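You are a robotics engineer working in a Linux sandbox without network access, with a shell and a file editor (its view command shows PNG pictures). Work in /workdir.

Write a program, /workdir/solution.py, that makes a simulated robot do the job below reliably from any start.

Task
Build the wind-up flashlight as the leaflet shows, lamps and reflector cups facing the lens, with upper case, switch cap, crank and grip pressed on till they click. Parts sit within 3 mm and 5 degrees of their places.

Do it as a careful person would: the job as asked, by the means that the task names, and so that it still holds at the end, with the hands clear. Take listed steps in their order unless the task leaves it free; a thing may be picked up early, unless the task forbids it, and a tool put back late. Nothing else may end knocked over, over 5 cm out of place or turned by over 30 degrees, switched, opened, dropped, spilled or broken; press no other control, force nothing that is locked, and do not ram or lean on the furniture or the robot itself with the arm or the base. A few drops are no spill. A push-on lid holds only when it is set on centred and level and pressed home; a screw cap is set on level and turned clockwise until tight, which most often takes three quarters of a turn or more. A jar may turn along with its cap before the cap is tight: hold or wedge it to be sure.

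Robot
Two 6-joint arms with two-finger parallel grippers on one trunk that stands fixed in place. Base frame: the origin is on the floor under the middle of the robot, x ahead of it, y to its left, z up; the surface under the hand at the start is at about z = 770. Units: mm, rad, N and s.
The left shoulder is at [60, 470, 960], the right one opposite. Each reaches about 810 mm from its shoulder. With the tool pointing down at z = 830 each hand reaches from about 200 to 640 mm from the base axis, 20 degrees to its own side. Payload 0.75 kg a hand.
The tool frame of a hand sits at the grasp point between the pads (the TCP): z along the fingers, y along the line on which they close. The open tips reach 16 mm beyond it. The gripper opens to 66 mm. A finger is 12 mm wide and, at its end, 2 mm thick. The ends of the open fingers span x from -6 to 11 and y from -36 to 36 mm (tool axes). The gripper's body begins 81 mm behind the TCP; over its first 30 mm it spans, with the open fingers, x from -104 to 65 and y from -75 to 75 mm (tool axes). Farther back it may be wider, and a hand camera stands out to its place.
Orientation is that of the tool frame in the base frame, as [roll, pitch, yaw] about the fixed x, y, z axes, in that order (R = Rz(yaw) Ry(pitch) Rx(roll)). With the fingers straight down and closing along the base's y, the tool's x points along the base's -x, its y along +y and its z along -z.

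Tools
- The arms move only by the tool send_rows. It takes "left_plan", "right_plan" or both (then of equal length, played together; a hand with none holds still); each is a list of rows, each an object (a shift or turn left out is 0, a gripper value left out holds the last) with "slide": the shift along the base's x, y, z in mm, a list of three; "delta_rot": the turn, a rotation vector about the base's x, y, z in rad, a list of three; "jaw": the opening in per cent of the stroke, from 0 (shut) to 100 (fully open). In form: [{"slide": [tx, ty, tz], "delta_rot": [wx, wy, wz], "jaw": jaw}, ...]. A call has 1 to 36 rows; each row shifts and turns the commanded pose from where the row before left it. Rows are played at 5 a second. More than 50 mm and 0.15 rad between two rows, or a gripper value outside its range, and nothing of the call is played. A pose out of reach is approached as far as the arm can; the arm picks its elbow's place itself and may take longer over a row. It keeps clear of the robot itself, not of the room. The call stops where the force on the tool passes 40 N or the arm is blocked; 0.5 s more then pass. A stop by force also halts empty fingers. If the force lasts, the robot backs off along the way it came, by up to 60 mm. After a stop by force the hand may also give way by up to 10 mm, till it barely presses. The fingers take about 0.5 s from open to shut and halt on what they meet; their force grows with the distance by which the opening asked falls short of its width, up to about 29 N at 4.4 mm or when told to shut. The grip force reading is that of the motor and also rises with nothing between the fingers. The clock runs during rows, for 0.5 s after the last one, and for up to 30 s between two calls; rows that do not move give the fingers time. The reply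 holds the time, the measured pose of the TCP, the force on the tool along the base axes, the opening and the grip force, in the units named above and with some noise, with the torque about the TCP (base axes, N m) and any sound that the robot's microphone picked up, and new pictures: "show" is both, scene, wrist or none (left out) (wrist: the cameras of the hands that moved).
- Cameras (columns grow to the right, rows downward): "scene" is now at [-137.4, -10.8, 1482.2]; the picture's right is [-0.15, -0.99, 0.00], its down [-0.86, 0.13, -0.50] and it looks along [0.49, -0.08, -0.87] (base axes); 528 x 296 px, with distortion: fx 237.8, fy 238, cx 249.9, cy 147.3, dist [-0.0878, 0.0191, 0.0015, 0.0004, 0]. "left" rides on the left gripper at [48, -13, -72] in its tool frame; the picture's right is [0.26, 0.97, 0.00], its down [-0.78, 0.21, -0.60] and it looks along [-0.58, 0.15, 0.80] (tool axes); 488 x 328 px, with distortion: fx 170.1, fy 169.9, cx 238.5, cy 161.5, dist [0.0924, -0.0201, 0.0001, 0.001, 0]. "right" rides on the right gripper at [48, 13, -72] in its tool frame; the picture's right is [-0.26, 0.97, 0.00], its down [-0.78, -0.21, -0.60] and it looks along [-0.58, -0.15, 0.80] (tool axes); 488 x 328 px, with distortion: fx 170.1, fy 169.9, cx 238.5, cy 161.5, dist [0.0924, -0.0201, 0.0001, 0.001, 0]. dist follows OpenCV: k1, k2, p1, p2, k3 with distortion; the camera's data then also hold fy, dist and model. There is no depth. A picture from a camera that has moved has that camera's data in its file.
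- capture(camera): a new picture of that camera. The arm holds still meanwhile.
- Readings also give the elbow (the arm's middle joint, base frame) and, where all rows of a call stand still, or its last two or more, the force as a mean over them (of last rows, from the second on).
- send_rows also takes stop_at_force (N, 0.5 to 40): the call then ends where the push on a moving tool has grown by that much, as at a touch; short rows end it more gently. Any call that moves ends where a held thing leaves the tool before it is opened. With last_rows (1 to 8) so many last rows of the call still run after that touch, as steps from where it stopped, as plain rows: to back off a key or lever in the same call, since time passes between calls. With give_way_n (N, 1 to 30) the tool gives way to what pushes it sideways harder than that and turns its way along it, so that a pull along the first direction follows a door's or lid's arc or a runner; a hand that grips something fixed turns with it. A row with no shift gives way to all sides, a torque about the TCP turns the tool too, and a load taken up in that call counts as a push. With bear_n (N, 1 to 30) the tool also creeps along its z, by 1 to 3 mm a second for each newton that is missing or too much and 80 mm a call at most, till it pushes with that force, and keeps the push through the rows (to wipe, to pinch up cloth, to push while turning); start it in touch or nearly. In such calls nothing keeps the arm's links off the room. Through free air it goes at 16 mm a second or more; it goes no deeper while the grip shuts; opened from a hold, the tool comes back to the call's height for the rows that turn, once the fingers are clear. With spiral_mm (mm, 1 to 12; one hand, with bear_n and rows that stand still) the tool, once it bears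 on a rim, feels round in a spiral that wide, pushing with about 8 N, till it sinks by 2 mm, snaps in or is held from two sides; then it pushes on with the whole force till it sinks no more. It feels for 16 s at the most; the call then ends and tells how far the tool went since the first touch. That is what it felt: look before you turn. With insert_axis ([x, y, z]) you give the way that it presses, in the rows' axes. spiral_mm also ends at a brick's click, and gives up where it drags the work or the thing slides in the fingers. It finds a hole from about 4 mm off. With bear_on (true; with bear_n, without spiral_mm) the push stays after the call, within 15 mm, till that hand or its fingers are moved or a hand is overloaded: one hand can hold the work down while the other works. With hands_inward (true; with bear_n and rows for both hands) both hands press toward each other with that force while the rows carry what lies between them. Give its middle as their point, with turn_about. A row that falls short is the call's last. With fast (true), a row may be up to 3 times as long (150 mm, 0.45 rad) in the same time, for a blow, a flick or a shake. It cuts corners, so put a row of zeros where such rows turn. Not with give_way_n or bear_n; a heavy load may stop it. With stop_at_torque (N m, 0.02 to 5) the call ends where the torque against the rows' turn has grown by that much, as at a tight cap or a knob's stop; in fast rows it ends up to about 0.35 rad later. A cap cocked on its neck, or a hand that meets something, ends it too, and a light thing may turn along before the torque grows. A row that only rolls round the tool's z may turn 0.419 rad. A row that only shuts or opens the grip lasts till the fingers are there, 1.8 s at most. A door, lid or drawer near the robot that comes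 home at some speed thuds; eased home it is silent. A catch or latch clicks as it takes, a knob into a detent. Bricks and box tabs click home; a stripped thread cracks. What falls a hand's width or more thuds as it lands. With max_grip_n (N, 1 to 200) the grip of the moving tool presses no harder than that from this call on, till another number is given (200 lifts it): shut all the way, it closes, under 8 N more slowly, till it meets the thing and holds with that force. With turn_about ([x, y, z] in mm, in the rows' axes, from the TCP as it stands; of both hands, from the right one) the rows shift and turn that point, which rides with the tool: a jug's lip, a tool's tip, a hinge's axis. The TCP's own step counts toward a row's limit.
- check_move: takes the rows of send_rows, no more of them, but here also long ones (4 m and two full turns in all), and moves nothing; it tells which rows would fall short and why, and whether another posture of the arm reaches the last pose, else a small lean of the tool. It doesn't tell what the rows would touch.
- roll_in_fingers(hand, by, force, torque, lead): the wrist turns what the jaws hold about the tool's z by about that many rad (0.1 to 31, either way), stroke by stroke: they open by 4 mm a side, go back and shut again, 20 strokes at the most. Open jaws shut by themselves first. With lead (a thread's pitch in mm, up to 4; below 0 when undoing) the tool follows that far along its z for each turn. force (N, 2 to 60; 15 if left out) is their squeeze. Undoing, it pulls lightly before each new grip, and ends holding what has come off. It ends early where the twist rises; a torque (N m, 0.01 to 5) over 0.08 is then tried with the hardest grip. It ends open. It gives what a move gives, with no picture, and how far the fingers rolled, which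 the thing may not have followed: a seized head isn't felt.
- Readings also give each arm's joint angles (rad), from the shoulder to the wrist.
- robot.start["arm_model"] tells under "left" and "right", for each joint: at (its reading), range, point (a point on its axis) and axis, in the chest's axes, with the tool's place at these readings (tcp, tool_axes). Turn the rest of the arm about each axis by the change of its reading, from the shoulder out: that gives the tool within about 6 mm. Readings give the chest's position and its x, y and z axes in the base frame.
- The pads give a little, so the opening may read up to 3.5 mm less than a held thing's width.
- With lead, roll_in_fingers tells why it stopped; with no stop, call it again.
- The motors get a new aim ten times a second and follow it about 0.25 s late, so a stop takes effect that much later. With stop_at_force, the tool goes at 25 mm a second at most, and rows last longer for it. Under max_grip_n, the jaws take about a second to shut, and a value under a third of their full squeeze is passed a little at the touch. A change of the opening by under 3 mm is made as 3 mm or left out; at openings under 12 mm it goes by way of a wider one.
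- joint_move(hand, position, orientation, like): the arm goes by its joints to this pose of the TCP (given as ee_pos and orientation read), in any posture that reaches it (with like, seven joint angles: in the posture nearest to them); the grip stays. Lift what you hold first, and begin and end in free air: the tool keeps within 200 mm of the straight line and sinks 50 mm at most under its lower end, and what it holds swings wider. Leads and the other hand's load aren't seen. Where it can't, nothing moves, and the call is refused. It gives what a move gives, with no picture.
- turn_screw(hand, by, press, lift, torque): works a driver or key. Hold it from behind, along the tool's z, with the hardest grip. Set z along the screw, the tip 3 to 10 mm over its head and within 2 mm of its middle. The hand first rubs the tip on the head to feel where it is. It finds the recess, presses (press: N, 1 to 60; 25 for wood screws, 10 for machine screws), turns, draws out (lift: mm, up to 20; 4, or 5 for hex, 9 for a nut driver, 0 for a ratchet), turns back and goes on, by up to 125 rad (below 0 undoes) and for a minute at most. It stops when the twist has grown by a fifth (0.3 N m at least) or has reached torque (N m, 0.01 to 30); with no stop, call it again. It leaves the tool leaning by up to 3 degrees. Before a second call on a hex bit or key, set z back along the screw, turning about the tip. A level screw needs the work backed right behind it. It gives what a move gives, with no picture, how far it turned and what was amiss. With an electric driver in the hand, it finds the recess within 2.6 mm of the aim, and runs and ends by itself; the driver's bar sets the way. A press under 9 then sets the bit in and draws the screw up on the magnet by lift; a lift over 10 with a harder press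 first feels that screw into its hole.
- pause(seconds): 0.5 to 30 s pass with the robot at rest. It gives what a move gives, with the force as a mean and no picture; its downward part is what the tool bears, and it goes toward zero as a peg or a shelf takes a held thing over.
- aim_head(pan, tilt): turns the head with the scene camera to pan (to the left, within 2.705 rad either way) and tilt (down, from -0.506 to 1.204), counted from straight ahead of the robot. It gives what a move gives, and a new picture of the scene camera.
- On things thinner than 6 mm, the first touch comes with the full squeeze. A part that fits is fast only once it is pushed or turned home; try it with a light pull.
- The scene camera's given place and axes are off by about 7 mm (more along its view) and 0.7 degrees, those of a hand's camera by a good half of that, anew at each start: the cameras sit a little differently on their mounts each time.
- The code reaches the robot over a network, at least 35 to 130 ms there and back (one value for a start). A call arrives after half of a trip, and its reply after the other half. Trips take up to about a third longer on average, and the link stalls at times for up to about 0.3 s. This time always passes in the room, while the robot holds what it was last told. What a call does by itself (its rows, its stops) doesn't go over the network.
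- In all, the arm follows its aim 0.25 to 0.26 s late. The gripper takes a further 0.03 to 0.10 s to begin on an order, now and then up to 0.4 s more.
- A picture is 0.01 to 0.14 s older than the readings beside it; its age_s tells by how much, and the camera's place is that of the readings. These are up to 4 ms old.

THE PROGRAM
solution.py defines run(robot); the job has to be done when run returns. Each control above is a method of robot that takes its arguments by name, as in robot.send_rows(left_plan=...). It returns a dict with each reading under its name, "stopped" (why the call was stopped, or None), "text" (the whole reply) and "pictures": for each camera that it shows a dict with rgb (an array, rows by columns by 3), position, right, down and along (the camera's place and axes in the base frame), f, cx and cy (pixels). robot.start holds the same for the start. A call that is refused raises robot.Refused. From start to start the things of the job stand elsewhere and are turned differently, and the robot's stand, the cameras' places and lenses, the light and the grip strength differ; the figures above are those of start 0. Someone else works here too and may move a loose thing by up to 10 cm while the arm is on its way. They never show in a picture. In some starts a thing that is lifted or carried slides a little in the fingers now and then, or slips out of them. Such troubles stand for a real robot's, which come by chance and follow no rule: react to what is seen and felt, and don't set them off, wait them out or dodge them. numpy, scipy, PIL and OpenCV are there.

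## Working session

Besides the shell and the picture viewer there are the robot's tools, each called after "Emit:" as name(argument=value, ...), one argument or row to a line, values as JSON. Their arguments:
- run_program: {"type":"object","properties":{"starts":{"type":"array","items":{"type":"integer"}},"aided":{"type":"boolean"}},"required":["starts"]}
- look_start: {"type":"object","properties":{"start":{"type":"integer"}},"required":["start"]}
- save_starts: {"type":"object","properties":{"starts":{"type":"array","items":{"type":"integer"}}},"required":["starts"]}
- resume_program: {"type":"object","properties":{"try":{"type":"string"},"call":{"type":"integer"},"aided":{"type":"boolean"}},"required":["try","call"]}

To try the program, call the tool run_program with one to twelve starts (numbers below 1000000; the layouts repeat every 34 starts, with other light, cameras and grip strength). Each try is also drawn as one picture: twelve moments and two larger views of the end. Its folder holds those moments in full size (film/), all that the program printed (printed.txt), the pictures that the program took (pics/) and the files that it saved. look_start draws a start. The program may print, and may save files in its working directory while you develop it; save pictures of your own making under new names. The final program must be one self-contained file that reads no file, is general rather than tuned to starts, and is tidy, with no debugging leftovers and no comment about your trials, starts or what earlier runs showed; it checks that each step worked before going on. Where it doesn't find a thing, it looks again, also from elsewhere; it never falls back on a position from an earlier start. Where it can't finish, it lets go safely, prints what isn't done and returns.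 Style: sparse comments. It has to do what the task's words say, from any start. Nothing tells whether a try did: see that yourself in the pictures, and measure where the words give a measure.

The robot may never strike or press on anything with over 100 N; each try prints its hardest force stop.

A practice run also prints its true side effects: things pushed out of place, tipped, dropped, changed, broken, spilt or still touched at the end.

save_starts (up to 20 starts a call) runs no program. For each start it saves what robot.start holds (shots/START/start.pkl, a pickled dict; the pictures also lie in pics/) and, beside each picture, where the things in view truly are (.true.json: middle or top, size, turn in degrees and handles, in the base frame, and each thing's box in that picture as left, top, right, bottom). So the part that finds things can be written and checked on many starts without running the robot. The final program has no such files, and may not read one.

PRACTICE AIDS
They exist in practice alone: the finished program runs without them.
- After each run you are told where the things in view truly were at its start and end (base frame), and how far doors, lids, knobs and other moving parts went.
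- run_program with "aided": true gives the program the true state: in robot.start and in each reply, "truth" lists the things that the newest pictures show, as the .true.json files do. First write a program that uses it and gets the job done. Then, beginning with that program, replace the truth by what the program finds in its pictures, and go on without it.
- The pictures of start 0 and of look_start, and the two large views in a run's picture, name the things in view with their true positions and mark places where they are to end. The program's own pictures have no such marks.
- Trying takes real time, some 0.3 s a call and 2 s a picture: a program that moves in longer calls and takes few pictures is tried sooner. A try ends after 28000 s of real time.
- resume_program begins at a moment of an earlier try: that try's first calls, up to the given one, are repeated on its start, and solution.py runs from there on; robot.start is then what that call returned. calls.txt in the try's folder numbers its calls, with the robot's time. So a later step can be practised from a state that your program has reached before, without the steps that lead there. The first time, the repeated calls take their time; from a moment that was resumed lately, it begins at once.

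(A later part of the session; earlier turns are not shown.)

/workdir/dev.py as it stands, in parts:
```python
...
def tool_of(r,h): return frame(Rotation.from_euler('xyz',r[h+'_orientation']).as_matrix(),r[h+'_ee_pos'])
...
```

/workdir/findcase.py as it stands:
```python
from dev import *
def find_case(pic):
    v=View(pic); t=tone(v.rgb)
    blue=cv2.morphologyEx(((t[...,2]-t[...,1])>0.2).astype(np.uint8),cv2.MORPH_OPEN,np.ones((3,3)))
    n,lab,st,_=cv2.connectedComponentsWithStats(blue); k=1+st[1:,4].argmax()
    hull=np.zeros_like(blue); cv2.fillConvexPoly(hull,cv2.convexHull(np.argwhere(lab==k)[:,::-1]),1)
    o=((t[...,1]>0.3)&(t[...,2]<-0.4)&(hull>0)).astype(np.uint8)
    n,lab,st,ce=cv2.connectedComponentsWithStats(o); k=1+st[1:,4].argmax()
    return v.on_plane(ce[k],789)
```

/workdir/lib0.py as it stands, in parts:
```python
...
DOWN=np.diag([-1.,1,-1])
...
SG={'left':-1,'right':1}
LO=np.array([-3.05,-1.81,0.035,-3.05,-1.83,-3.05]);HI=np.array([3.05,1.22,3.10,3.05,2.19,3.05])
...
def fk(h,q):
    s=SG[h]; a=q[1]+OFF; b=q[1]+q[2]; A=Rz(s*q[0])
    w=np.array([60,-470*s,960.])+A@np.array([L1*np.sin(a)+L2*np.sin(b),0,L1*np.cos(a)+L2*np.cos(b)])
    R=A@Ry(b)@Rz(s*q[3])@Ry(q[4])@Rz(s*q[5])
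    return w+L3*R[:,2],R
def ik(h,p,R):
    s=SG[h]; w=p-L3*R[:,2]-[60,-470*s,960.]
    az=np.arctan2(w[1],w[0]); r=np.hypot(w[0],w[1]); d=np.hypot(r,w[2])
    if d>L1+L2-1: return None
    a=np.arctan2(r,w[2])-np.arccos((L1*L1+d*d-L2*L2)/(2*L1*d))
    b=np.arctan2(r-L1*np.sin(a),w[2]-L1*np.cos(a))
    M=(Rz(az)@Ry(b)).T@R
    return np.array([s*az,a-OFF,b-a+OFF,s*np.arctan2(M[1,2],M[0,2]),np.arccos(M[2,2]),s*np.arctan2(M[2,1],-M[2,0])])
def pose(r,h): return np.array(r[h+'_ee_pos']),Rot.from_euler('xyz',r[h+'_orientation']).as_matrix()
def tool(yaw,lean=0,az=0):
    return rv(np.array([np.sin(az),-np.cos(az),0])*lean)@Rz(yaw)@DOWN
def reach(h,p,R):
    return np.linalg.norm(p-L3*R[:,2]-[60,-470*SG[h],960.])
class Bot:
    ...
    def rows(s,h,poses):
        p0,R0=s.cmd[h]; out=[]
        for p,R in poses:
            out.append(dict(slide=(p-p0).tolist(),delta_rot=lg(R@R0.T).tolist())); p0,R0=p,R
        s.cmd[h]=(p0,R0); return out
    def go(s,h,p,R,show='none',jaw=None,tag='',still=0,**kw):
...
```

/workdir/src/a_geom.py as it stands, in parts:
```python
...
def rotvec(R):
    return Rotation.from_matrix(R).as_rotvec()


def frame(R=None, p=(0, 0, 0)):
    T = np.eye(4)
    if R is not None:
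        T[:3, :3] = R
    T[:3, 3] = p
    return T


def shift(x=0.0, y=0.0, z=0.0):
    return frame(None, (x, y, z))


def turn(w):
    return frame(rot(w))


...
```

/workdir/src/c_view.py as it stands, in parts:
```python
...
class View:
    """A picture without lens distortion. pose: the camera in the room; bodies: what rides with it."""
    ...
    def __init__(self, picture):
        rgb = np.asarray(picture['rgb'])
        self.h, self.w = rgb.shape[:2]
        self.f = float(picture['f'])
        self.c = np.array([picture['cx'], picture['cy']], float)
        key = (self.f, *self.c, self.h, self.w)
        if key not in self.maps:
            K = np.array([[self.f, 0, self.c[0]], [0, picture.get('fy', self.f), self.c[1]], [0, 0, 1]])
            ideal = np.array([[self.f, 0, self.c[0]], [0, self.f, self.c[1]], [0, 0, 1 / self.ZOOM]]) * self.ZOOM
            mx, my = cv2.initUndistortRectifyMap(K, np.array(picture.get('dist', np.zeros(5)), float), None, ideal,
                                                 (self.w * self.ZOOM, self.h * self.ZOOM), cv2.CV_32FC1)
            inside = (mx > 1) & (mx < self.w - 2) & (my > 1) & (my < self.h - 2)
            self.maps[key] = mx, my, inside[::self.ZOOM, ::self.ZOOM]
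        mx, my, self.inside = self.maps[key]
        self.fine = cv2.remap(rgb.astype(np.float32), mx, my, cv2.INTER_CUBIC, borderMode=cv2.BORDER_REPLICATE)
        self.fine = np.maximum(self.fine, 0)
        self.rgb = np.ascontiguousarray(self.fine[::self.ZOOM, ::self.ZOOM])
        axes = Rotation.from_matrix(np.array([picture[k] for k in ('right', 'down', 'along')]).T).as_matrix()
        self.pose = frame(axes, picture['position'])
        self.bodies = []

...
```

```bash
cd /workdir; export OMP_NUM_THREADS=1 OPENBLAS_NUM_THREADS=1; sed -i "s/self.c = np.array(\[picture\['cx'\], picture\['cy'\]\], float)/self.c = np.array([picture['cx'], picture['cy']]) - 0.5/" src/c_view.py; cat > t9.py <<'E'
from dev import *
import lib0
L=pickle.load(open(f'runs/009_start24/log.pkl','rb'))
for h in('left',):
  for e in L:
    if e['h']==h and e['r'].get('pictures'):
        r=e['r']; T=tool_of(r,h); q=np.array(r[h+'_joint angles'])[lib0.J6]; p,R=lib0.fk(h,q); F=frame(R,p)
        C=View(r['pictures'][h]).pose
        a=inv(F)@T; b=inv(F)@C; c=inv(T)@C
        print(q[5].round(1),a[:3,3],rotvec(a[:3,:3])*1e3,'|',b[:3,3],'|',c[:3,3],(rotvec(c[:3,:3])*1e3).round(1))
print(r['text']); print({k:v for k,v in r['pictures'][h].items() if k!='rgb'})
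E
python3 t9.py | cut -c1-900
```

```text
0.7 [-0.07  0.34 -0.09] [ 1.78 -0.12 -2.23] | [ 47.44 -12.74 -72.66] | [ 47.54 -13.11 -72.56] [-543.  -419.9 1263.8]
0.6 [0.33 0.03 0.24] [ 0.68  0.25 -1.37] | [ 48.07 -12.78 -72.38] | [ 47.77 -12.79 -72.59] [-543.9 -419.7 1263.8]
0.4 [ 0.45 -0.32 -0.55] [-0.19 -0.69 -0.31] | [ 48.28 -13.14 -72.86] | [ 47.78 -12.79 -72.35] [-543.3 -419.6 1263.8]
0.1 [ 0.38 -0.23  0.  ] [ 1.19 -0.77 -1.27] | [ 47.77 -12.86 -72.77] | [ 47.35 -12.66 -72.79] [-542.6 -419.4 1264. ]
0.2 [0.47 0.48 0.18] [-0.43  1.16 -1.07] | [ 47.91 -12.36 -72.29] | [ 47.54 -12.76 -72.42] [-543.2 -420.8 1263.4]
0.4 [ 0.21  0.17 -0.11] [-0.62 -0.21 -2.37] | [ 47.64 -12.69 -72.55] | [ 47.44 -12.7  -72.46] [-541.7 -420.5 1263.1]
-2.6 [-0.56  0.58 -0.5 ] [-0.9  -1.46  0.23] | [ 48.61 -12.43 -72.6 ] | [ 49.06 -12.95 -72.18] [-543.5 -415.9 1264. ]
-2.5 [ 0.06  0.65 -1.16] [-2.39  0.24  0.13] | [ 49.   -12.13 -73.48] | [ 48.96 -12.61 -72.33] [-544.6 -415.8 1263.8]
-2.1 [-0.24 -0.04 -0.43] [ 0.88 -0.3  -0.65] | [ 49.05 -12.6  -73.14] | [ 49.27 -12.6  -72.71] [-546.5 -417.1 1263.6]
-1.8 [ 0.65 -0.1  -0.64] [-0.35  1.54  0.07] | [ 49.47 -12.98 -72.63] | [ 48.94 -12.85 -71.91] [-546.  -418.1 1262.4]
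-1.2 [ 0.2   0.4  -0.66] [-1.11 -0.7  -2.98] | [ 48.9  -11.9  -72.97] | [ 48.69 -12.07 -72.36] [-545.3 -418.5 1264.5]
-0.6 [-0.31 -0.34 -0.49] [ 0.76 -1.36 -0.61] | [ 47.53 -12.5  -72.59] | [ 47.74 -12.18 -72.16] [-545.2 -419.4 1262.9]
-0.5 [ 0.8   0.04 -0.  ] [-0.36  0.78 -0.92] | [ 48.15 -13.05 -72.18] | [ 47.41 -13.02 -72.14] [-542.5 -420.2 1262.5]
-0.5 [ 0.83  0.17 -0.29] [ 0.48 -0.48 -2.65] | [ 48.74 -11.73 -72.29] | [ 47.9  -11.81 -72.02] [-545.1 -418.7 1263.2]
-0.1 [ 0.48  0.13 -0.3 ] [ 0.51 -0.45 -2.95] | [ 48.55 -12.33 -72.39] | [ 48.07 -12.35 -72.11] [-544.8 -419.1 1263.2]
0.9 [ 0.29  0.01 -0.42] [ 0.1  -1.8  -1.15] | [ 48.11 -13.34 -72.6 ] | [ 47.71 -13.3  -72.26] [-540.8 -418.9 1263.5]
1.3 [-0.05  0.69  0.2 ] [-1.58 -0.58 -0.11] | [ 47.64 -13.19 -72.14] | [ 47.65 -13.76 -72.4 ] [-542.3 -418.9 1262.2]
1.5 [ 0.05 -0.01 -0.65] [ 1.03 -0.16 -1.71] | [ 47.96 -13.6  -73.16] | [ 47.92 -13.59 -72.5 ] [-542.3 -418.8 1264.3]
2.2 [-0.3   0.26  0.22] [-2.25 -0.52 -0.92] | [ 48.29 -13.41 -72.28] | [ 48.57 -13.47 -72.56] [-541.5 -418.6 1264. ]
2.4 [-0.04 -0.12 -0.3 ] [ 1.6   0.1  -0.18] | [ 48.13 -13.51 -72.3 ] | [ 48.18 -13.5  -71.97] [-544.2 -418.2 1262.9]
2.6 [-0.05 -0.06 -0.12] [ 0.71 -2.    0.1 ] | [ 48.7  -13.39 -72.67] | [ 48.6  -13.39 -72.64] [-541.7 -415.9 1264.7]
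2.8 [-0.18 -0.4  -0.7 ] [ 0.39  1.34 -1.5 ] | [ 48.51 -13.95 -73.18] | [ 48.81 -13.5  -72.41] [-544.5 -416.9 1263.7]
time: 75.4
left_ee_pos: [449.1, 44.4, 896.3]
left_orientation: [3.006, -0.168, -1.056]
left_contact_force: [-6.4, 6.8, -0.4]
left_moment: [0.11, 0.06, -0.03]
left_width: 66.0
left_grasp_force: 0.0
left_joint angles: [0.77, 0.785, 0.0, 0.916, 0.183, 1.323, 2.808]
left_elbow: [242.9, 292.8, 1130.0]
right_ee_pos: [247.1, -329.9, 1006.5]
right_orientation: [3.134, 0.0, 3.14]
right_contact_force: [-0.3, 1.0, 1.2]
right_moment: [0.01, 0.01, -0.03]
right_width: 66.0
right_grasp_force: 0.0
right_joint angles: [0.637, -0.401, 0.0, 2.15, 0.007, 1.389, 0.637]
right_elbow: [10.0, -507.0, 1258.9]
left joints allow a turn about the tool's z of: [5.76, -0.175]
chest position: [-0.1, 0.1, 960.0]
chest axes: [[1.0, 0.0, 0.0], [0.0, 1.0, 0.0], [0.0, 0.0, 1.0]]
head pan, tilt: [0.0, 1.0]
{'position': array([487.2,  24.1, 973.4]), 'right': array([-0.72, -0.67,  0.17]), 'down': array([-0.53,  0.7 ,  0.48]), 'along': array([-0.44,  0.25, -0.86]), 'f': 170.1, 'cx': 238.5, 'cy': 161.5, 'fy': 169.9, 'dist': array([ 0.09, -0.02,  0.  ,  0.  ,  0.  ]), 'model': 'radial', 'age_s': 0.045}
```

```bash
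cd /workdir; export OMP_NUM_THREADS=1 OPENBLAS_NUM_THREADS=1; cat > t9.py <<'E'
from dev import *
import lib0
from scipy.optimize import least_squares
def chain(h,q,x):
    s=lib0.SG[h]; T=shift(60+x[0],-470*s+x[1],960+x[2]); q=q+x[9:15]/1e3
    for ax,a,after in ((EZ*s,q[0],None),(EY,q[1],(60+x[3],0,300+x[4])),(EY,q[2],None),(EZ*s,q[3],(0,0,300+x[5])),(EY,q[4],None),(EZ*s,q[5],(x[6],x[7],199.7+x[8]))):
        T=T@turn(ax*a)
        if after: T=T@shift(*after)
    return T
for s in(24,10):
  L=pickle.load(open(f'runs/009_start{s}/log.pkl','rb'))
  for h in('left','right'):
    D=[(np.array(e['r'][h+'_joint angles'])[lib0.J6],tool_of(e['r'],h)) for e in L if e['h']==h]
    def res(x): return np.array([gap(T,chain(h,q,x)) for q,T in D])*[1,1,1,1e3,1e3,1e3]
    f=least_squares(lambda x:np.r_[(res(x)*[3,3,3,1,1,1]).ravel(),x*2],np.zeros(15)); print(f.x,res(f.x).std(0),res(f.x*0).mean(0))
    o='left' if h=='right' else 'right'
    E=[e for e in L[3:] if e['h']==h]
    print('idle',np.array([e['r'][o+'_ee_pos'] for e in E])[[0,1,2,5,10,20,-1]].ravel(),np.std([e['r'][o+'_ee_pos'] for e in E][10:],0),np.std([gap(tool_of(e['r'],o),tool_of(E[10]['r'],o))[3:] for e in E][10:],0)*1e3,np.std([e['r'][o+'_joint angles'] for e in E][10:],0)*1e3)
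E
python3 t9.py | cut -c1-900
```

```text
[-0.17  0.01  0.19 -0.53 -0.01  0.21 -0.03 -0.01  0.14 -0.23 -0.16 -0.   -0.05 -0.33  0.69] [0.3  0.28 0.38 1.19 0.99 1.09] [-0.18  0.2   0.34 -0.36 -0.25  0.9 ]
idle [ 248.1 -328.5 1006.6  248.  -328.5 1006.6  247.9 -328.6 1006.5  247.6 -329.  1006.2  247.3 -329.5 1006.1  247.  -329.8 1006.2  247.1 -329.9 1006.5] [0.08 0.11 0.13] [1.49 0.9  0.58] [0.98 1.13 0.   0.4  0.95 0.   0.  ]
[ 0.06  0.03 -0.11 -0.45 -0.07  0.05 -0.04 -0.03 -0.07  0.01 -0.2  -0.07  0.09 -0.15  0.73] [0.29 0.25 0.34 0.97 1.27 1.1 ] [-0.16 -0.22  0.22  0.48 -0.   -0.67]
idle [ 248.1  327.4 1001.2  248.   327.6 1001.1  247.9  327.7 1001.   247.4  328.1 1000.9  246.8  328.7 1000.7  246.6  329.1 1000.8  246.8  329.4 1001.4] [0.11 0.2  0.25] [0.   0.49 0.  ] [0.98 1.64 0.   0.   0.47 0.99 0.96]
[ 0.11 -0.01 -0.07 -0.33  0.01 -0.25 -0.02 -0.1   0.21  0.06 -0.28 -0.18  0.36  0.24  0.44] [0.29 0.32 0.42 1.03 1.17 1.21] [-0.23  0.18  0.22 -0.47  0.07  0.43]
idle [ 247.9 -329.9 1001.6  247.7 -330.  1001.5  247.6 -330.1 1001.5  247.5 -330.5 1001.3  247.2 -330.7 1001.5  247.  -331.  1001.6  246.9 -331.3 1002.5] [0.09 0.18 0.35] [0.5  1.   0.34] [0.   1.47 0.   0.   0.   0.41 0.  ]
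[-0.13 -0.12 -0.14 -0.46  0.09  0.12 -0.06  0.04  0.18  0.17 -0.29 -0.15 -0.19  0.58  0.8 ] [0.27 0.33 0.34 0.97 1.1  1.27] [-0.3  -0.17  0.19 -0.03  0.12 -0.41]
idle [252.6 329.2 998.3 252.5 329.3 998.3 252.3 329.4 998.2 251.9 329.8 998.  251.4 330.  998.1 251.1 330.4 998.2 250.7 330.7 998.4] [0.24 0.2  0.1 ] [0.4 0.4 1. ] [0.34 1.1  0.   0.87 0.   0.95 0.5 ]
```

```bash
cd /workdir; export OMP_NUM_THREADS=1 OPENBLAS_NUM_THREADS=1; cat > t8.py <<'E'
from dev import *
import lib0
from kinfit import chain
from scipy.optimize import least_squares
def basis(h,q):
    T,J=chain(h,q); Jm=np.array([np.r_[np.cross(a,T[:3,3]-p)/1e3,a] for p,a,_ in J]).T
    B=[]
    for k,v in((1,EZ),(1,EX),(2,EZ),(4,EZ),(5,EX),(5,EY)):
        d=J[k][2][:3,:3]@v
        B.append([np.cross(d,[0,0,-1])@a if k>=j else 0 for j,(p,a,_) in enumerate(J)])
    return Jm,np.array(B).T
for s in(10,29,24,9):
    L=pickle.load(open(f'runs/009_start{s}/log.pkl','rb')); S=pickle.load(open(f'shots/{s}/start.pkl','rb'))
    for h in('left','right'):
        E=[e for e in L if e['h']==h and 'p' in e]
        R0=lib0.pose(S,h)[1]; 
        Q=np.array([lib0.ik(h,*lib0.pose(e['r'],h)) for e in E]); JB=[basis(h,q) for q in Q]
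        tau=np.array([J.T@np.r_[e['r'][h+'_contact_force'],e['r'][h+'_moment']] for (J,B),e in zip(JB,E)]); B=np.array([b for J,b in JB])
        def res(x):
            C=np.array([lib0.ik(h,e['p']+x[:3],e['R']@R0.T@lib0.DOWN@rot(x[3:6]/1e3)) for e in E]); e=(Q-C)*1e3
            return e-x[6:12]*(tau+B@x[12:18])
        f=least_squares(lambda x:np.r_[res(x).ravel(),x[3:6]*3],np.r_[np.zeros(6),np.ones(6)*3,np.zeros(6)],loss='soft_l1'); x=f.x
        print(s,h,'dp',x[:3].round(1),'dR',x[3:6].round(1),'C',x[6:12].round(2),'g',x[12:18].round(2),'sd',res(x).std(0).round(1),'tau max',abs(tau).max(0).round(2))
E
python3 t8.py
```

```text
10 left dp [0.1 0.3 5.4] dR [2.8 0.1 2.3] C [ -2.13   0.     3.7    7.31  -0.15 -14.4 ] g [ 9903.62 43405.55     1.37     1.15     0.82     0.36] sd [ 3.  14.2 10.5  5.7  8.3  6.7] tau max [1.43 1.35 2.45 0.27 2.08 0.08]
10 right dp [-0.1  0.   9.3] dR [-4.3 -4.5 -3.8] C [-2.19  0.02  2.46 11.85  1.06 -0.21] g [  38.02 2069.12    0.13    1.03   -0.27    0.41] sd [ 3.3 15.3 10.9  5.   6.8  5.7] tau max [1.61 1.25 2.49 0.39 2.36 0.06]
29 left dp [0.1 0.2 7.4] dR [ 3.7 -2.   2.5] C [ -2.42   2.63   2.88   7.08   0.4  -10.61] g [-1.03 13.66 -0.81  2.26  0.77  0.33] sd [ 3.3 16.1 13.4  4.2  9.   5.9] tau max [1.4  1.75 2.62 0.28 2.27 0.07]
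29 right dp [-0.7 -0.7 11.2] dR [-5.2 -6.9 -7.2] C [-1.38  7.11  2.76 14.11  1.33 -8.23] g [ 1.41  9.45 -3.5   1.06 -0.26  0.06] sd [ 3.8 18.  12.8  6.   6.8  8.1] tau max [1.56 1.51 2.85 0.35 2.33 0.08]
24 left dp [-1.3 -0.5  6.3] dR [ 4.6 -2.3  3.4] C [ -4.09   8.39   4.11   5.7    1.94 -18.8 ] g [-1.22  2.63  0.4   2.1   0.36  0.1 ] sd [ 3.3 16.   7.8  4.7  5.3  4.3] tau max [0.86 2.02 2.54 0.42 2.11 0.06]
24 right dp [-1.  -0.5 11. ] dR [-5.  -4.3 -6.5] C [-1.9   5.55  6.05  8.16  1.45  0.66] g [-2.39  4.03  0.98  0.71  0.18  0.21] sd [ 3.9 15.5  7.6  4.7  7.   5.8] tau max [1.33 1.28 2.49 0.33 2.11 0.08]
9 left dp [0.6 0.7 6.3] dR [ 2.5 -4.2  1.1] C [ -3.72  14.11   4.78  11.02   2.25 -26.3 ] g [-0.66  0.93  0.75  0.86 -0.16  0.05] sd [ 2.4 13.6  4.8  4.2  5.5  5.1] tau max [1.12 1.42 2.25 0.35 1.69 0.06]
9 right dp [-0.6 -1.5 10.9] dR [-4.3 -1.2 -6.6] C [-2.15 12.81  5.13 16.3   1.47 10.3 ] g [-1.82  2.44  0.55  0.78 -0.14  0.14] sd [ 2.8 15.3  5.3  6.4  5.4  6.5] tau max [1.68 1.68 2.71 0.22 2.09 0.11]
```

```bash
cd /workdir; export OMP_NUM_THREADS=1 OPENBLAS_NUM_THREADS=1; cat runs/005_start0/solution.py | head -40; cat > t10.py <<'E'
from dev import *
import lib0
from kinfit import chain
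L=pickle.load(open(f'runs/005_start0/log.pkl','rb'))
np.set_printoptions(precision=1)
t0=0
for tag,h,p,R,r in L[:60]:
    q=lib0.ik(h,*lib0.pose(r,h)); c=lib0.ik(h,p,R); T,J=chain(h,q)
    Jm=np.array([np.r_[np.cross(a,T[:3,3]-pp)/1e3,a] for pp,a,_ in J]).T
    print(tag,r['time'],(q-c)*1e3,np.array(r[h+'_contact_force']),np.array(r[h+'_moment'])*10,Jm[:3].T@r[h+'_contact_force'])
E
python3 t10.py
```

```text
import numpy as np, pickle, time, os, sys
from scipy.spatial.transform import Rotation as Rot
DOWN=np.diag([-1.,1,-1])
Rx=lambda a:Rot.from_euler('x',a,degrees=True).as_matrix()
Ry=lambda a:Rot.from_euler('y',a,degrees=True).as_matrix()
Rz=lambda a:Rot.from_euler('z',a,degrees=True).as_matrix()
def pose(r,h): return np.array(r[h+'_ee_pos']),Rot.from_euler('xyz',r[h+'_orientation']).as_matrix()
def run(robot):
    cmd={h:pose(robot.start,h) for h in('left','right')}
    log=[]
    def go(h,p,R,show='none',jaw=None,still=0,tag='',v=30):
        p0,R0=cmd[h]; p=np.array(p,float)
        d=p-p0; w=Rot.from_matrix(R@R0.T).as_rotvec()
        n=int(max(1,np.ceil(np.linalg.norm(d)/v),np.ceil(np.linalg.norm(w)/0.12)))
        rows=[dict(slide=(d/n).tolist(),delta_rot=(w/n).tolist()) for _ in range(n)]+[{}]*still
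        if jaw is not None: rows[0]['jaw']=jaw
        t=time.time()
        r=robot.send_rows(**{h+'_plan':rows},show=show); cmd[h]=(p,R)
        p1,R1=pose(r,h)
        print(tag,h,np.round(p,1),'err',np.round(p1-p,1),np.round(np.degrees(Rot.from_matrix(R1@R.T).as_rotvec()),1),r['stopped'],r['time'],r[h+'_contact_force'],round(time.time()-t,2))
        log.append((tag,h,p,R,r))
        return r
    R=Rz(-45)@Ry(-20)@DOWN
    p=np.array([450.,60,880])
    go('right',[300,-300,1000],DOWN)
    go('left',p,R)
    for k in range(4): go('left',p,R,still=2,tag='still')
    for ax in range(3):
        for s in [2]*6+[-2]*12+[2]*6:
            p=p+np.eye(3)[ax]*s; go('left',p,R,tag='ax%d'%ax)
    for k in range(6):
        for d in ([0,0,40],[0,0,-40],[40,0,0],[0,40,0],[-40,0,0],[0,-40,0])[k:k+1]:
            go('left',p+d,R,tag='away'); go('left',p,R,tag='back'); go('left',p,R,still=3,tag='still')
    pickle.dump(log,open('log.pkl','wb'))
    go('left',[380,100,930],Rz(0)@DOWN)
    go('right',[380,-120,930],Rz(90)@Ry(-65)@DOWN,show='both')
    go('left',[380,100,930],Rz(-90)@DOWN)
    r=robot.capture(camera='right')
    go('left',[380,100,930],Rz(-90)@DOWN,jaw=0,still=3,show='wrist')
    r=robot.capture(camera='right')
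 2.4 [  3.3   3.6 -16.3   2.5  17.1   4.4] [3.6 2.5 2.4] [-1.2  0.2 -0.1] [-0.  -0.5 -1.9 -0.  -0.9  0. ]
 5.2 [-1.7 -9.3 24.7  8.5  2.4 -3.4] [-4.9  4.   0.8] [ 1.3  1.  -0.2] [ 0.4  0.1  1.6  0.1  1.1 -0. ]
still 6.3 [-1.5 -8.  21.9 11.7 -0.1 -7.2] [-4.2  3.6  0.6] [ 1.   0.4 -0.1] [0.3 0.1 1.4 0.1 1.  0. ]
still 7.5 [-1.5 -7.2 20.1 11.7  0.8 -7.3] [-4.1  5.2  0.6] [ 0.8  0.7 -0.1] [-0.3  0.2  1.8 -0.1  1.2  0. ]
still 8.7 [-1.3 -7.7 21.1 11.6 -1.7 -7. ] [-5.   4.5  1. ] [1.  0.5 0. ] [ 0.3 -0.   1.7  0.1  1.2  0. ]
still 9.9 [-1.2 -6.5 19.  11.5 -0.7 -6.9] [-3.   3.8  1.2] [1.  0.4 0.5] [-0.2 -0.3  1.  -0.1  0.8  0. ]
ax0 10.7 [ -0.   -6.2  20.1  12.6  -4.1 -10.3] [-5.7  5.5 -0.3] [-0.3 -0.9  0.1] [0.2 0.8 2.5 0.1 1.5 0. ]
ax0 11.5 [-1.2 -4.4 17.4 12.2 -4.2 -9.2] [-5.7  5.2  0.6] [-0.8 -1.4 -0.1] [0.3 0.3 2.1 0.1 1.4 0. ]
ax0 12.3 [ -1.2  -3.2  17.3  12.6  -6.2 -10.4] [-4.9  4.9  0. ] [-1.2 -1.6  0. ] [ 0.1  0.6  2.1  0.   1.3 -0. ]
ax0 13.1 [ -1.9  -5.9  20.7  15.4  -6.9 -12.8] [-4.7  4.4  0.4] [-0.5 -1.3  0. ] [ 0.2  0.3  1.8  0.   1.2 -0. ]
ax0 13.8 [ -2.6  -5.5  20.9  15.2  -6.4 -12.4] [-5.9  5.3 -0.1] [-1.1 -1.6 -0.1] [0.3 0.7 2.4 0.1 1.5 0. ]
ax0 14.6 [ -0.8  -3.9  15.2  14.3  -2.3 -10.1] [-5.3  5.2 -0.1] [-0.8 -1.6  0.2] [0.1 0.7 2.2 0.  1.4 0. ]
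ax0 15.4 [ -3.8   1.4   6.4  15.7   1.2 -13.8] [-1.1  0.5  0.4] [ 0.5 -0.3  0. ] [ 0.3 -0.1  0.2  0.1  0.2 -0. ]
ax0 16.2 [ -6.5   6.1  -1.6  16.1   4.5 -14.7] [ 2.5 -2.   0.6] [ 1.4  1.4 -0.4] [-0.2 -0.6 -1.1 -0.1 -0.6  0. ]
ax0 17.0 [ -8.2  10.3  -3.   19.5   2.6 -18.6] [ 2.8 -3.2  1.2] [ 1.3  1.3 -0.1] [ 0.1 -1.  -1.7  0.  -0.9 -0. ]
ax0 17.8 [ -7.8  14.3   1.9  19.6  -1.4 -18.3] [ 3.9 -3.7  0.5] [ 0.7  1.4 -0.1] [-0.1 -0.8 -1.8 -0.  -1.  -0. ]
ax0 18.6 [ -7.4  19.4   0.8  19.7   0.6 -18. ] [ 4.9 -4.7  0.2] [0.5 1.7 0.6] [-0.2 -0.7 -2.1 -0.  -1.3 -0. ]
ax0 19.4 [ -6.2  23.5   2.8  19.4  -0.6 -16.7] [ 5.  -5.7 -0.2] [0.9 2.  0.1] [ 0.2 -0.6 -2.2  0.1 -1.4 -0. ]
ax0 20.1 [ -8.6  27.4   1.5  18.6   0.8 -16.4] [ 6.3 -6.  -1.7] [0.8 1.5 0.3] [-0.2  0.1 -2.1 -0.1 -1.5  0. ]
ax0 20.9 [ -8.3  27.9   1.4  20.8   0.3 -19.5] [ 5.8 -6.8 -1.1] [0.9 1.3 0.2] [ 0.3 -0.2 -2.4  0.1 -1.6 -0. ]
ax0 21.7 [ -8.3  28.7   0.9  21.   -0.  -19.7] [ 6.5 -6.8 -1.5] [ 0.9  1.4 -0.1] [-0.  -0.1 -2.4 -0.  -1.7  0. ]
ax0 22.5 [ -8.1  27.    0.8  18.4   1.8 -17.9] [ 5.4 -6.6 -0.7] [ 1.   1.3 -0.2] [ 0.3 -0.4 -2.4  0.1 -1.6  0. ]
ax0 23.3 [ -7.6  27.1   2.1  18.3   0.2 -17.3] [ 6.5 -6.  -1.5] [0.7 1.4 0.2] [-0.4 -0.  -2.2 -0.1 -1.6  0. ]
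ax0 24.1 [ -8.9  26.6   2.5  19.    0.3 -19.1] [ 6.4 -6.9 -0.8] [1.  1.4 0.1] [ 0.  -0.5 -2.7 -0.  -1.7 -0. ]
ax0 24.9 [ -4.5  22.1  10.   17.   -2.7 -13.5] [ 3.1 -4.5 -1.7] [0.  0.6 0.2] [ 0.4  0.4 -1.1  0.1 -0.9  0. ]
ax0 25.7 [ -2.4  17.7  16.8  14.1  -4.8 -11.4] [-1.1  0.6 -2.2] [-0.9 -0.6  0.1] [ 0.2  1.3  1.1  0.1  0.4 -0. ]
ax0 26.5 [ -4.   11.8  19.6  15.2  -7.7 -15.7] [-1.9  2.4 -2.3] [-0.9 -1.8 -0.1] [-0.1  1.6  1.7 -0.   0.7  0. ]
ax0 27.2 [ -2.3   8.5  12.5  13.7  -3.3 -12.2] [-3.1  4.3 -1.7] [-0.8 -1.4  0. ] [-0.4  1.4  2.2 -0.1  1.1 -0. ]
ax0 28.0 [ -2.    3.7  18.4  13.   -6.3 -10.4] [-3.7  2.8 -0.9] [-0.9 -1.6 -0.4] [ 0.4  0.9  1.7  0.1  0.9 -0. ]
ax0 28.8 [ -1.1  -0.7  17.4  13.2  -4.9 -11.7] [-3.8  3.3 -1.2] [-0.8 -1.3 -0.4] [ 0.3  1.1  1.9  0.1  1.  -0. ]
ax1 29.6 [ -0.7   4.4   8.7  13.1  -1.2 -11.3] [-1.2  1.2  0.1] [ 0.3 -0.3 -0.1] [ 0.   0.1  0.5  0.   0.3 -0. ]
ax1 30.4 [ -0.7   9.5   0.   13.1   2.4 -11.2] [ 2.5 -3.1  1.2] [ 1.2  0.6 -0.1] [ 0.2 -1.  -1.6  0.1 -0.8  0. ]
ax1 31.2 [-0.5 13.6 -2.1 12.6  2.3 -9.9] [ 4.  -3.8  0.5] [1.5 1.  0.2] [-0.1 -0.8 -1.8 -0.  -1.1 -0. ]
ax1 32.0 [ -0.8  18.   -2.7  12.8   3.6 -10.4] [ 4.4 -4.8 -0.8] [ 1.4  0.7 -0.1] [ 0.1 -0.1 -1.7  0.  -1.2  0. ]
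ax1 32.8 [ -0.6  22.9  -3.9  15.9   3.9 -13.2] [ 3.8 -5.8 -0.4] [1.4 1.1 0. ] [ 0.7 -0.4 -2.   0.2 -1.3 -0. ]
ax1 33.5 [ -1.3  27.   -0.4  16.2   3.4 -14.1] [ 5.5 -6.4 -0.7] [ 1.2  0.9 -0.1] [ 0.3 -0.4 -2.4  0.1 -1.6  0. ]
ax1 34.3 [ -4.2  22.1   7.6  17.5   0.3 -17.6] [ 3.3 -3.5 -1.5] [ 0.3 -0.4  0.1] [ 0.   0.4 -1.   0.  -0.8  0. ]
ax1 35.1 [ -6.9  16.2  17.6  17.9  -6.  -18.6] [-0.7  0.6 -1.8] [-0.9 -1.3  0. ] [0.  1.1 0.9 0.  0.3 0. ]
ax1 35.9 [ -7.   11.8  20.5  17.1  -6.4 -16.2] [-2.   3.1 -1.8] [-1.2 -1.  -0.3] [-0.4  1.3  1.7 -0.1  0.8  0. ]
ax1 36.7 [ -6.9   7.5  19.2  19.6  -5.8 -17.7] [-2.7  2.8 -1.9] [-1.4 -1.   0.3] [ 0.   1.4  1.8 -0.   0.9 -0. ]
ax1 37.5 [ -7.1   2.4  16.1  18.6  -4.7 -15.3] [-4.4  4.7 -0.1] [-1.1 -0.7  0.2] [-0.   0.6  2.  -0.   1.2 -0. ]
ax1 38.3 [ -6.7  -2.8  19.1  18.3  -8.7 -14.7] [-4.9  5.  -1.1] [-1.5 -1.1 -0.1] [ 0.1  1.2  2.5  0.   1.4 -0. ]
ax1 39.1 [ -7.3  -2.1  17.5  18.5  -7.8 -15.3] [-4.6  5.4  0.2] [-1.6 -1.   0.3] [-0.2  0.5  2.  -0.1  1.3 -0. ]
ax1 39.9 [ -8.6  -3.9  21.4  19.1  -9.9 -16.9] [-5.1  5.3 -0.8] [-1.4 -0.9  0. ] [0.  1.1 2.5 0.  1.4 0. ]
ax1 40.6 [ -8.9  -3.4  17.9  20.   -5.9 -19.5] [-5.3  5.8 -0.2] [-1.1 -1.   0.3] [-0.1  0.8  2.4 -0.   1.5 -0. ]
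ax1 41.4 [ -8.4  -4.6  20.7  18.9  -8.5 -16.4] [-4.7  5.2 -0.6] [-1.6 -0.9  0.1] [-0.1  0.9  2.3 -0.   1.4 -0. ]
ax1 42.2 [ -8.5  -3.   18.2  18.5  -6.7 -18.1] [-5.1  5.5 -0.5] [-1.5 -1.1  0.1] [-0.   0.9  2.4 -0.   1.4 -0. ]
ax1 43.0 [ -7.8  -6.3  21.2  18.1  -6.4 -17. ] [-4.9  6.7  0.3] [-1.4 -0.7  0.2] [-0.6  0.5  2.3 -0.1  1.5 -0. ]
ax1 43.8 [ -5.1  -0.8  11.   17.   -1.7 -13.9] [0.1 0.7 0.6] [0.  0.7 0.5] [-0.3 -0.3 -0.1 -0.1  0.  -0. ]
ax1 44.6 [ -2.4   4.4   2.1  15.8   2.1 -10.7] [ 1.8 -1.5  1.5] [0.8 0.5 0.5] [-0.2 -1.  -1.2 -0.  -0.5 -0. ]
ax1 45.4 [ -2.    9.    0.7  15.3  -0.1 -11.9] [ 1.7 -3.   0.5] [1.2 0.7 0.1] [ 0.5 -0.6 -1.2  0.1 -0.7  0. ]
ax1 46.2 [ -3.7  14.2   2.1  13.7   0.5 -12.4] [ 4.5 -4.3 -0.1] [1.6 0.9 0. ] [-0.2 -0.5 -1.8 -0.1 -1.2  0. ]
ax1 47.0 [ -2.   18.5   0.3  13.6   2.9 -11.6] [ 5.  -6.  -0.9] [ 1.8  0.8 -0.4] [ 0.3 -0.2 -2.   0.1 -1.4  0. ]
ax1 47.8 [ -1.5  24.   -1.7  13.4   3.5 -11.1] [ 5.  -5.2 -0.4] [ 1.3  1.1 -0.2] [-0.  -0.4 -2.  -0.  -1.3 -0. ]
ax2 48.5 [ -1.7  25.9   5.1  13.9  -3.3 -12.5] [ 4.9 -5.5 -1.2] [ 0.2 -1.2  0.2] [ 0.1 -0.  -1.8  0.  -1.3 -0. ]
ax2 49.3 [ -1.7  28.5   6.9  14.   -5.6 -12.5] [ 2.7 -2.8 -1.2] [-1.1 -1.4 -0.2] [-0.   0.3 -0.8 -0.  -0.7  0. ]
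ax2 50.1 [ -1.6  27.1  10.1  13.5  -4.4 -11. ] [ 2.4 -3.1 -2.5] [-1.  -1.3  0.2] [ 0.2  1.  -0.3  0.1 -0.6  0. ]
ax2 50.9 [ -1.8  29.5  11.7  14.1  -4.5 -12.5] [ 1.2 -1.3 -2.9] [-1.  -1.2 -0.3] [ 0.   1.5  0.4  0.  -0.2  0. ]
ax2 51.7 [ -1.7  26.4  15.5  13.5  -7.2 -11. ] [ 0.9 -1.4 -3.6] [-1.1 -1.   0. ] [ 0.2  1.9  0.7  0.  -0.1 -0. ]
ax2 52.5 [-1.8 26.6 16.9 13.2 -6.7 -9.9] [-1.  -0.6 -3. ] [-0.9 -1.3  0.4] [0.6 1.7 1.1 0.2 0.2 0. ]
```

```bash
cd /workdir; python3 - <<'E'
import pickle,numpy as np
L=pickle.load(open('runs/009_start24/log.pkl','rb'))
for e in [e for e in L[3:] if e['h']=='left'][:44:2]:
    r=e['r']; print(r['time'],r['right_ee_pos'],r['right_orientation'],r['right_joint angles'],r['right_contact_force'])
E
```

```text
6.6 [248.1, -328.5, 1006.6] [3.136, 0.0, -3.142] [0.642, -0.394, 0.0, 2.145, 0.005, 1.389, 0.639] [2.1, 2.6, 0.8]
9.3 [247.9, -328.6, 1006.5] [3.136, 0.0, -3.142] [0.642, -0.394, 0.0, 2.145, 0.005, 1.389, 0.639] [1.9, 1.5, 0.2]
12.2 [247.7, -328.9, 1006.2] [3.136, 0.0, -3.142] [0.641, -0.396, 0.0, 2.147, 0.005, 1.389, 0.639] [1.7, 1.8, 0.1]
14.3 [247.5, -329.0, 1006.2] [3.137, -0.002, -3.142] [0.641, -0.396, 0.0, 2.147, 0.005, 1.389, 0.639] [1.0, 1.8, 0.7]
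20.6 [247.3, -329.4, 1006.1] [3.137, -0.002, -3.142] [0.639, -0.398, 0.0, 2.149, 0.005, 1.389, 0.637] [1.2, 1.7, -0.7]
22.8 [247.3, -329.5, 1006.1] [3.137, -0.002, -3.142] [0.639, -0.398, 0.0, 2.149, 0.005, 1.389, 0.637] [1.9, 1.2, 0.3]
24.5 [247.2, -329.5, 1006.1] [3.137, -0.002, -3.142] [0.639, -0.398, 0.0, 2.149, 0.005, 1.389, 0.637] [0.8, 0.7, 0.1]
26.6 [247.2, -329.6, 1006.1] [3.137, -0.002, -3.142] [0.639, -0.398, 0.0, 2.149, 0.005, 1.389, 0.637] [0.9, 2.0, 0.1]
28.9 [247.1, -329.6, 1006.1] [3.137, -0.002, -3.142] [0.639, -0.398, 0.0, 2.149, 0.005, 1.389, 0.637] [0.5, 0.7, 0.4]
30.6 [247.1, -329.7, 1006.2] [3.137, -0.002, -3.142] [0.639, -0.398, 0.0, 2.149, 0.005, 1.389, 0.637] [1.2, 1.6, 0.2]
34.3 [247.0, -329.8, 1006.2] [3.137, -0.002, -3.142] [0.639, -0.4, 0.0, 2.15, 0.005, 1.389, 0.637] [0.1, 1.4, 0.5]
36.8 [247.0, -329.8, 1006.2] [3.137, -0.002, -3.142] [0.639, -0.4, 0.0, 2.15, 0.005, 1.389, 0.637] [0.6, 0.6, -0.3]
38.6 [247.0, -329.8, 1006.2] [3.137, -0.002, -3.142] [0.639, -0.4, 0.0, 2.15, 0.005, 1.389, 0.637] [0.2, 1.4, -0.5]
41.9 [247.0, -329.9, 1006.3] [3.137, -0.002, -3.142] [0.639, -0.4, 0.0, 2.15, 0.007, 1.389, 0.637] [1.4, 0.3, -0.4]
46.4 [247.0, -329.9, 1006.3] [3.137, -0.002, 3.14] [0.637, -0.4, 0.0, 2.15, 0.007, 1.389, 0.637] [1.1, 1.0, 0.0]
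48.2 [246.9, -329.9, 1006.3] [3.134, -0.002, 3.14] [0.637, -0.4, 0.0, 2.15, 0.007, 1.389, 0.637] [0.4, 1.0, 0.0]
50.3 [246.9, -329.9, 1006.4] [3.134, -0.002, 3.14] [0.637, -0.4, 0.0, 2.15, 0.007, 1.389, 0.637] [-0.1, 0.9, 0.8]
54.8 [247.1, -329.8, 1006.3] [3.134, -0.002, 3.14] [0.637, -0.4, 0.0, 2.15, 0.007, 1.389, 0.637] [0.8, 0.2, -0.7]
56.5 [247.1, -329.8, 1006.3] [3.134, -0.002, 3.14] [0.637, -0.4, 0.0, 2.15, 0.007, 1.389, 0.637] [0.1, 0.2, 1.0]
58.8 [247.1, -329.8, 1006.4] [3.134, -0.002, 3.14] [0.637, -0.401, 0.0, 2.15, 0.007, 1.389, 0.637] [1.0, 0.9, -0.4]
60.9 [247.1, -329.8, 1006.4] [3.134, -0.002, 3.14] [0.637, -0.401, 0.0, 2.15, 0.007, 1.389, 0.637] [-0.3, 1.4, 0.0]
62.6 [247.1, -329.8, 1006.4] [3.134, -0.002, 3.14] [0.637, -0.401, 0.0, 2.15, 0.007, 1.389, 0.637] [0.5, -0.5, 0.1]
```

```bash
cd /workdir
cat > solution.py <<'E'
import sys; sys.path.insert(0,'/workdir')
from lib0 import *
def run(robot):
    b=Bot(robot); rng=np.random.default_rng(1); log=[]
    for h in SG: b.cmd[h]=(b.cmd[h][0],DOWN)
    b.go('right',[250,-330,1000],DOWN)
    for h in SG:
        n=0
        while n<10:
            p=np.array([rng.uniform(250,420),-SG[h]*rng.uniform(-150,350),rng.uniform(880,930)]); az=np.arctan2(p[1]+470*SG[h],p[0]-60)
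            R=tool(az+rng.uniform(-170,170)*D,rng.uniform(0,50)*D,az+rng.uniform(-70,70)*D); q=ik(h,p,R)
            if q is None or reach(h,p,R)>585 or (q<LO+.1).any() or (q>HI-.1).any() or q[4]<.3: continue
            n+=1; b.go(h,p,R); cur=q.copy(); s=rng.choice([-1,1],6); A=np.array([10,26,20,10,12,10])*1e-3
            for k in(1,-1,1):
                tgt=q+k*s*A; rows=b.rows(h,[fk(h,cur+(tgt-cur)*t) for t in(.3,.5,.65,.8,.9,1)]); cur=tgt
                r=robot.send_rows(**{h+'_plan':rows}); r2=robot.send_rows(**{h+'_plan':[{}]})
                log.append((h,n,k*s,cur,r,r2))
        b.go(h,[250,-330*SG[h],1000],DOWN)
    pickle.dump((log,{k:v for k,v in robot.start.items() if k!='pictures'}),open('log.pkl','wb'))
E
```

```text
(no output)
```

Emit:
run_program(
  starts=[7,8,12],
)

```text
start 7: the program ran to its end; ended at 234 s after 143 calls; force stops 0; side effects: none; picture: runs/010_start7/film.png
truly, at the start (base frame, mm): dynamo middle [406.0, 177.0, 791.0], turned 98.0 degrees; storage cell middle [572.0, 334.0, 780.0], turned 137.0 degrees; small gear middle [536.0, 208.0, 788.0], turned -78.0 degrees; middle gear middle [463.0, 129.0, 786.0], turned 22.0 degrees; drive gear middle [502.0, 283.0, 792.0], turned 77.0 degrees; triple reflector middle [644.0, -250.0, 776.0], turned -27.0 degrees; upper case middle [460.0, 20.0, 792.0], turned -90.0 degrees; winding crank middle [435.0, -87.0, 786.0], turned 14.0 degrees; crank grip middle [408.0, -27.0, 786.0], turned -6.0 degrees; new white battery middle [412.0, 430.0, 798.0], turned 147.0 degrees; dead battery middle [448.0, 430.0, 798.0], turned 147.0 degrees; new white battery middle [412.0, 475.0, 798.0], turned 147.0 degrees; dead battery middle [448.0, 475.0, 798.0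], turned 147.0 degrees; assembly board middle [510.0, 20.0, 779.0], turned -90.0 degrees; battery stand middle [430.0, 475.0, 781.0], turned -90.0 degrees; lower case middle [570.0, 20.0, 796.0], turned -90.0 degrees
truly, at the end (base frame, mm): dynamo middle [406.0, 177.0, 791.0], turned 98.0 degrees; storage cell middle [631.0, 13.0, 780.0], turned 65.0 degrees; storage cell middle [572.0, 334.0, 780.0], turned 137.0 degrees; small gear middle [536.0, 208.0, 788.0], turned -78.0 degrees; middle gear middle [463.0, 129.0, 786.0], turned 22.0 degrees; drive gear middle [502.0, 283.0, 792.0], turned 77.0 degrees; triple reflector middle [644.0, -250.0, 776.0], turned -27.0 degrees; upper case middle [460.0, 20.0, 792.0], turned -90.0 degrees; winding crank middle [435.0, -87.0, 786.0], turned 14.0 degrees; crank grip middle [408.0, -27.0, 786.0], turned -6.0 degrees; new white battery middle [412.0, 430.0, 798.0], turned 147.0 degrees; new white battery middle [412.0, 475.0, 798.0], turned 147.0 degrees; dead battery middle [448.0, 430.0, 798.0], turned 147.0 degrees; dead battery middle [448.0, 475.0, 798.0], turned 147.0 degrees; battery stand middle [430.0, 475.0, 781.0], turned -90.0 degrees; new white battery middle [412.0, 520.0, 798.0], turned 147.0 degrees

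start 8: the program ran to its end; ended at 228 s after 143 calls; force stops 0; side effects: none; picture: runs/010_start8/film.png
truly, at the start (base frame, mm): dynamo middle [632.0, 148.0, 782.0], turned 57.0 degrees; storage cell middle [504.0, 122.0, 789.0], turned -38.0 degrees; storage cell middle [532.0, 332.0, 780.0], turned 49.0 degrees; small gear middle [527.0, 204.0, 788.0], turned 30.0 degrees; middle gear middle [481.0, 315.0, 781.0], turned 165.0 degrees; drive gear middle [431.0, 250.0, 792.0], turned 65.0 degrees; lamp board middle [570.0, -115.0, 794.0], turned -90.0 degrees; triple reflector middle [403.0, -237.0, 794.0], turned 172.0 degrees; front lens middle [570.0, -175.0, 794.0], turned -90.0 degrees; upper case middle [460.0, 20.0, 792.0], turned -90.0 degrees; switch cap middle [509.0, -77.0, 783.0], turned 102.0 degrees; winding crank middle [480.0, -219.0, 786.0], turned 170.0 degrees; crank grip middle [542.0, -276.0, 777.0], turned -109.0 degrees; new white battery middle [412.0, 430.0, 798.0], turned 147.0 degrees; dead battery middle [448.0, 430.0, 798.0], turned 147.0 degrees; assembly board middle [510.0, 20.0, 779.0], turned -90.0 degrees
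truly, at the end (base frame, mm): dynamo middle [632.0, 148.0, 782.0], turned 57.0 degrees; storage cell middle [504.0, 122.0, 789.0], turned -38.0 degrees; storage cell middle [532.0, 332.0, 780.0], turned 49.0 degrees; small gear middle [527.0, 204.0, 788.0], turned 30.0 degrees; middle gear middle [481.0, 315.0, 781.0], turned 165.0 degrees; drive gear middle [431.0, 250.0, 792.0], turned 65.0 degrees; lamp board middle [570.0, -115.0, 794.0], turned -90.0 degrees; triple reflector middle [403.0, -237.0, 794.0], turned 172.0 degrees; front lens middle [570.0, -175.0, 794.0], turned -90.0 degrees; upper case middle [460.0, 20.0, 792.0], turned -90.0 degrees; switch cap middle [509.0, -77.0, 783.0], turned 102.0 degrees; winding crank middle [480.0, -219.0, 786.0], turned 170.0 degrees; crank grip middle [542.0, -276.0, 777.0], turned -109.0 degrees; new white battery middle [412.0, 430.0, 798.0], turned 147.0 degrees; new white battery middle [412.0, 475.0, 798.0], turned 147.0 degrees; dead battery middle [448.0, 430.0, 798.0], turned 147.0 degrees

start 12: the program ran to its end; ended at 233 s after 143 calls; force stops 0; side effects: none; picture: runs/010_start12/film.png
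truly, at the start (base frame, mm): dynamo middle [483.0, -39.0, 791.0], turned -178.0 degrees; storage cell middle [419.0, -10.0, 789.0], turned -50.0 degrees; storage cell middle [589.0, 198.0, 789.0], turned -2.0 degrees; small gear middle [549.0, 248.0, 779.0], turned 150.0 degrees; middle gear middle [411.0, 181.0, 786.0], turned 155.0 degrees; drive gear middle [554.0, 61.0, 792.0], turned -135.0 degrees; lamp board middle [570.0, -215.0, 794.0], turned -90.0 degrees; triple reflector middle [634.0, -51.0, 785.0], turned 10.0 degrees; front lens middle [570.0, -275.0, 794.0], turned -90.0 degrees; upper case middle [451.0, -145.0, 792.0], turned -48.0 degrees; switch cap middle [617.0, -371.0, 774.0], turned 172.0 degrees; winding crank middle [644.0, -232.0, 779.0], turned -88.0 degrees; crank grip middle [469.0, -280.0, 786.0], turned -24.0 degrees; assembly board middle [510.0, -80.0, 779.0], turned -90.0 degrees; lower case middle [570.0, -80.0, 796.0], turned -90.0 degrees; new white battery middle [412.0, 330.0, 798.0], turned 147.0 degrees
truly, at the end (base frame, mm): dynamo middle [483.0, -39.0, 791.0], turned -178.0 degrees; storage cell middle [419.0, -10.0, 789.0], turned -50.0 degrees; storage cell middle [589.0, 198.0, 789.0], turned -2.0 degrees; small gear middle [549.0, 248.0, 779.0], turned 150.0 degrees; middle gear middle [411.0, 181.0, 786.0], turned 155.0 degrees; drive gear middle [554.0, 61.0, 792.0], turned -135.0 degrees; lamp board middle [570.0, -215.0, 794.0], turned -90.0 degrees; triple reflector middle [634.0, -51.0, 785.0], turned 10.0 degrees; front lens middle [570.0, -275.0, 794.0], turned -90.0 degrees; upper case middle [451.0, -145.0, 792.0], turned -48.0 degrees; switch cap middle [617.0, -371.0, 774.0], turned 172.0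 degrees; winding crank middle [644.0, -232.0, 779.0], turned -88.0 degrees; crank grip middle [469.0, -280.0, 786.0], turned -24.0 degrees; new white battery middle [412.0, 330.0, 798.0], turned 147.0 degrees; new white battery middle [412.0, 375.0, 798.0], turned 147.0 degrees; new white battery middle [412.0, 420.0, 798.0], turned 147.0 degrees
```

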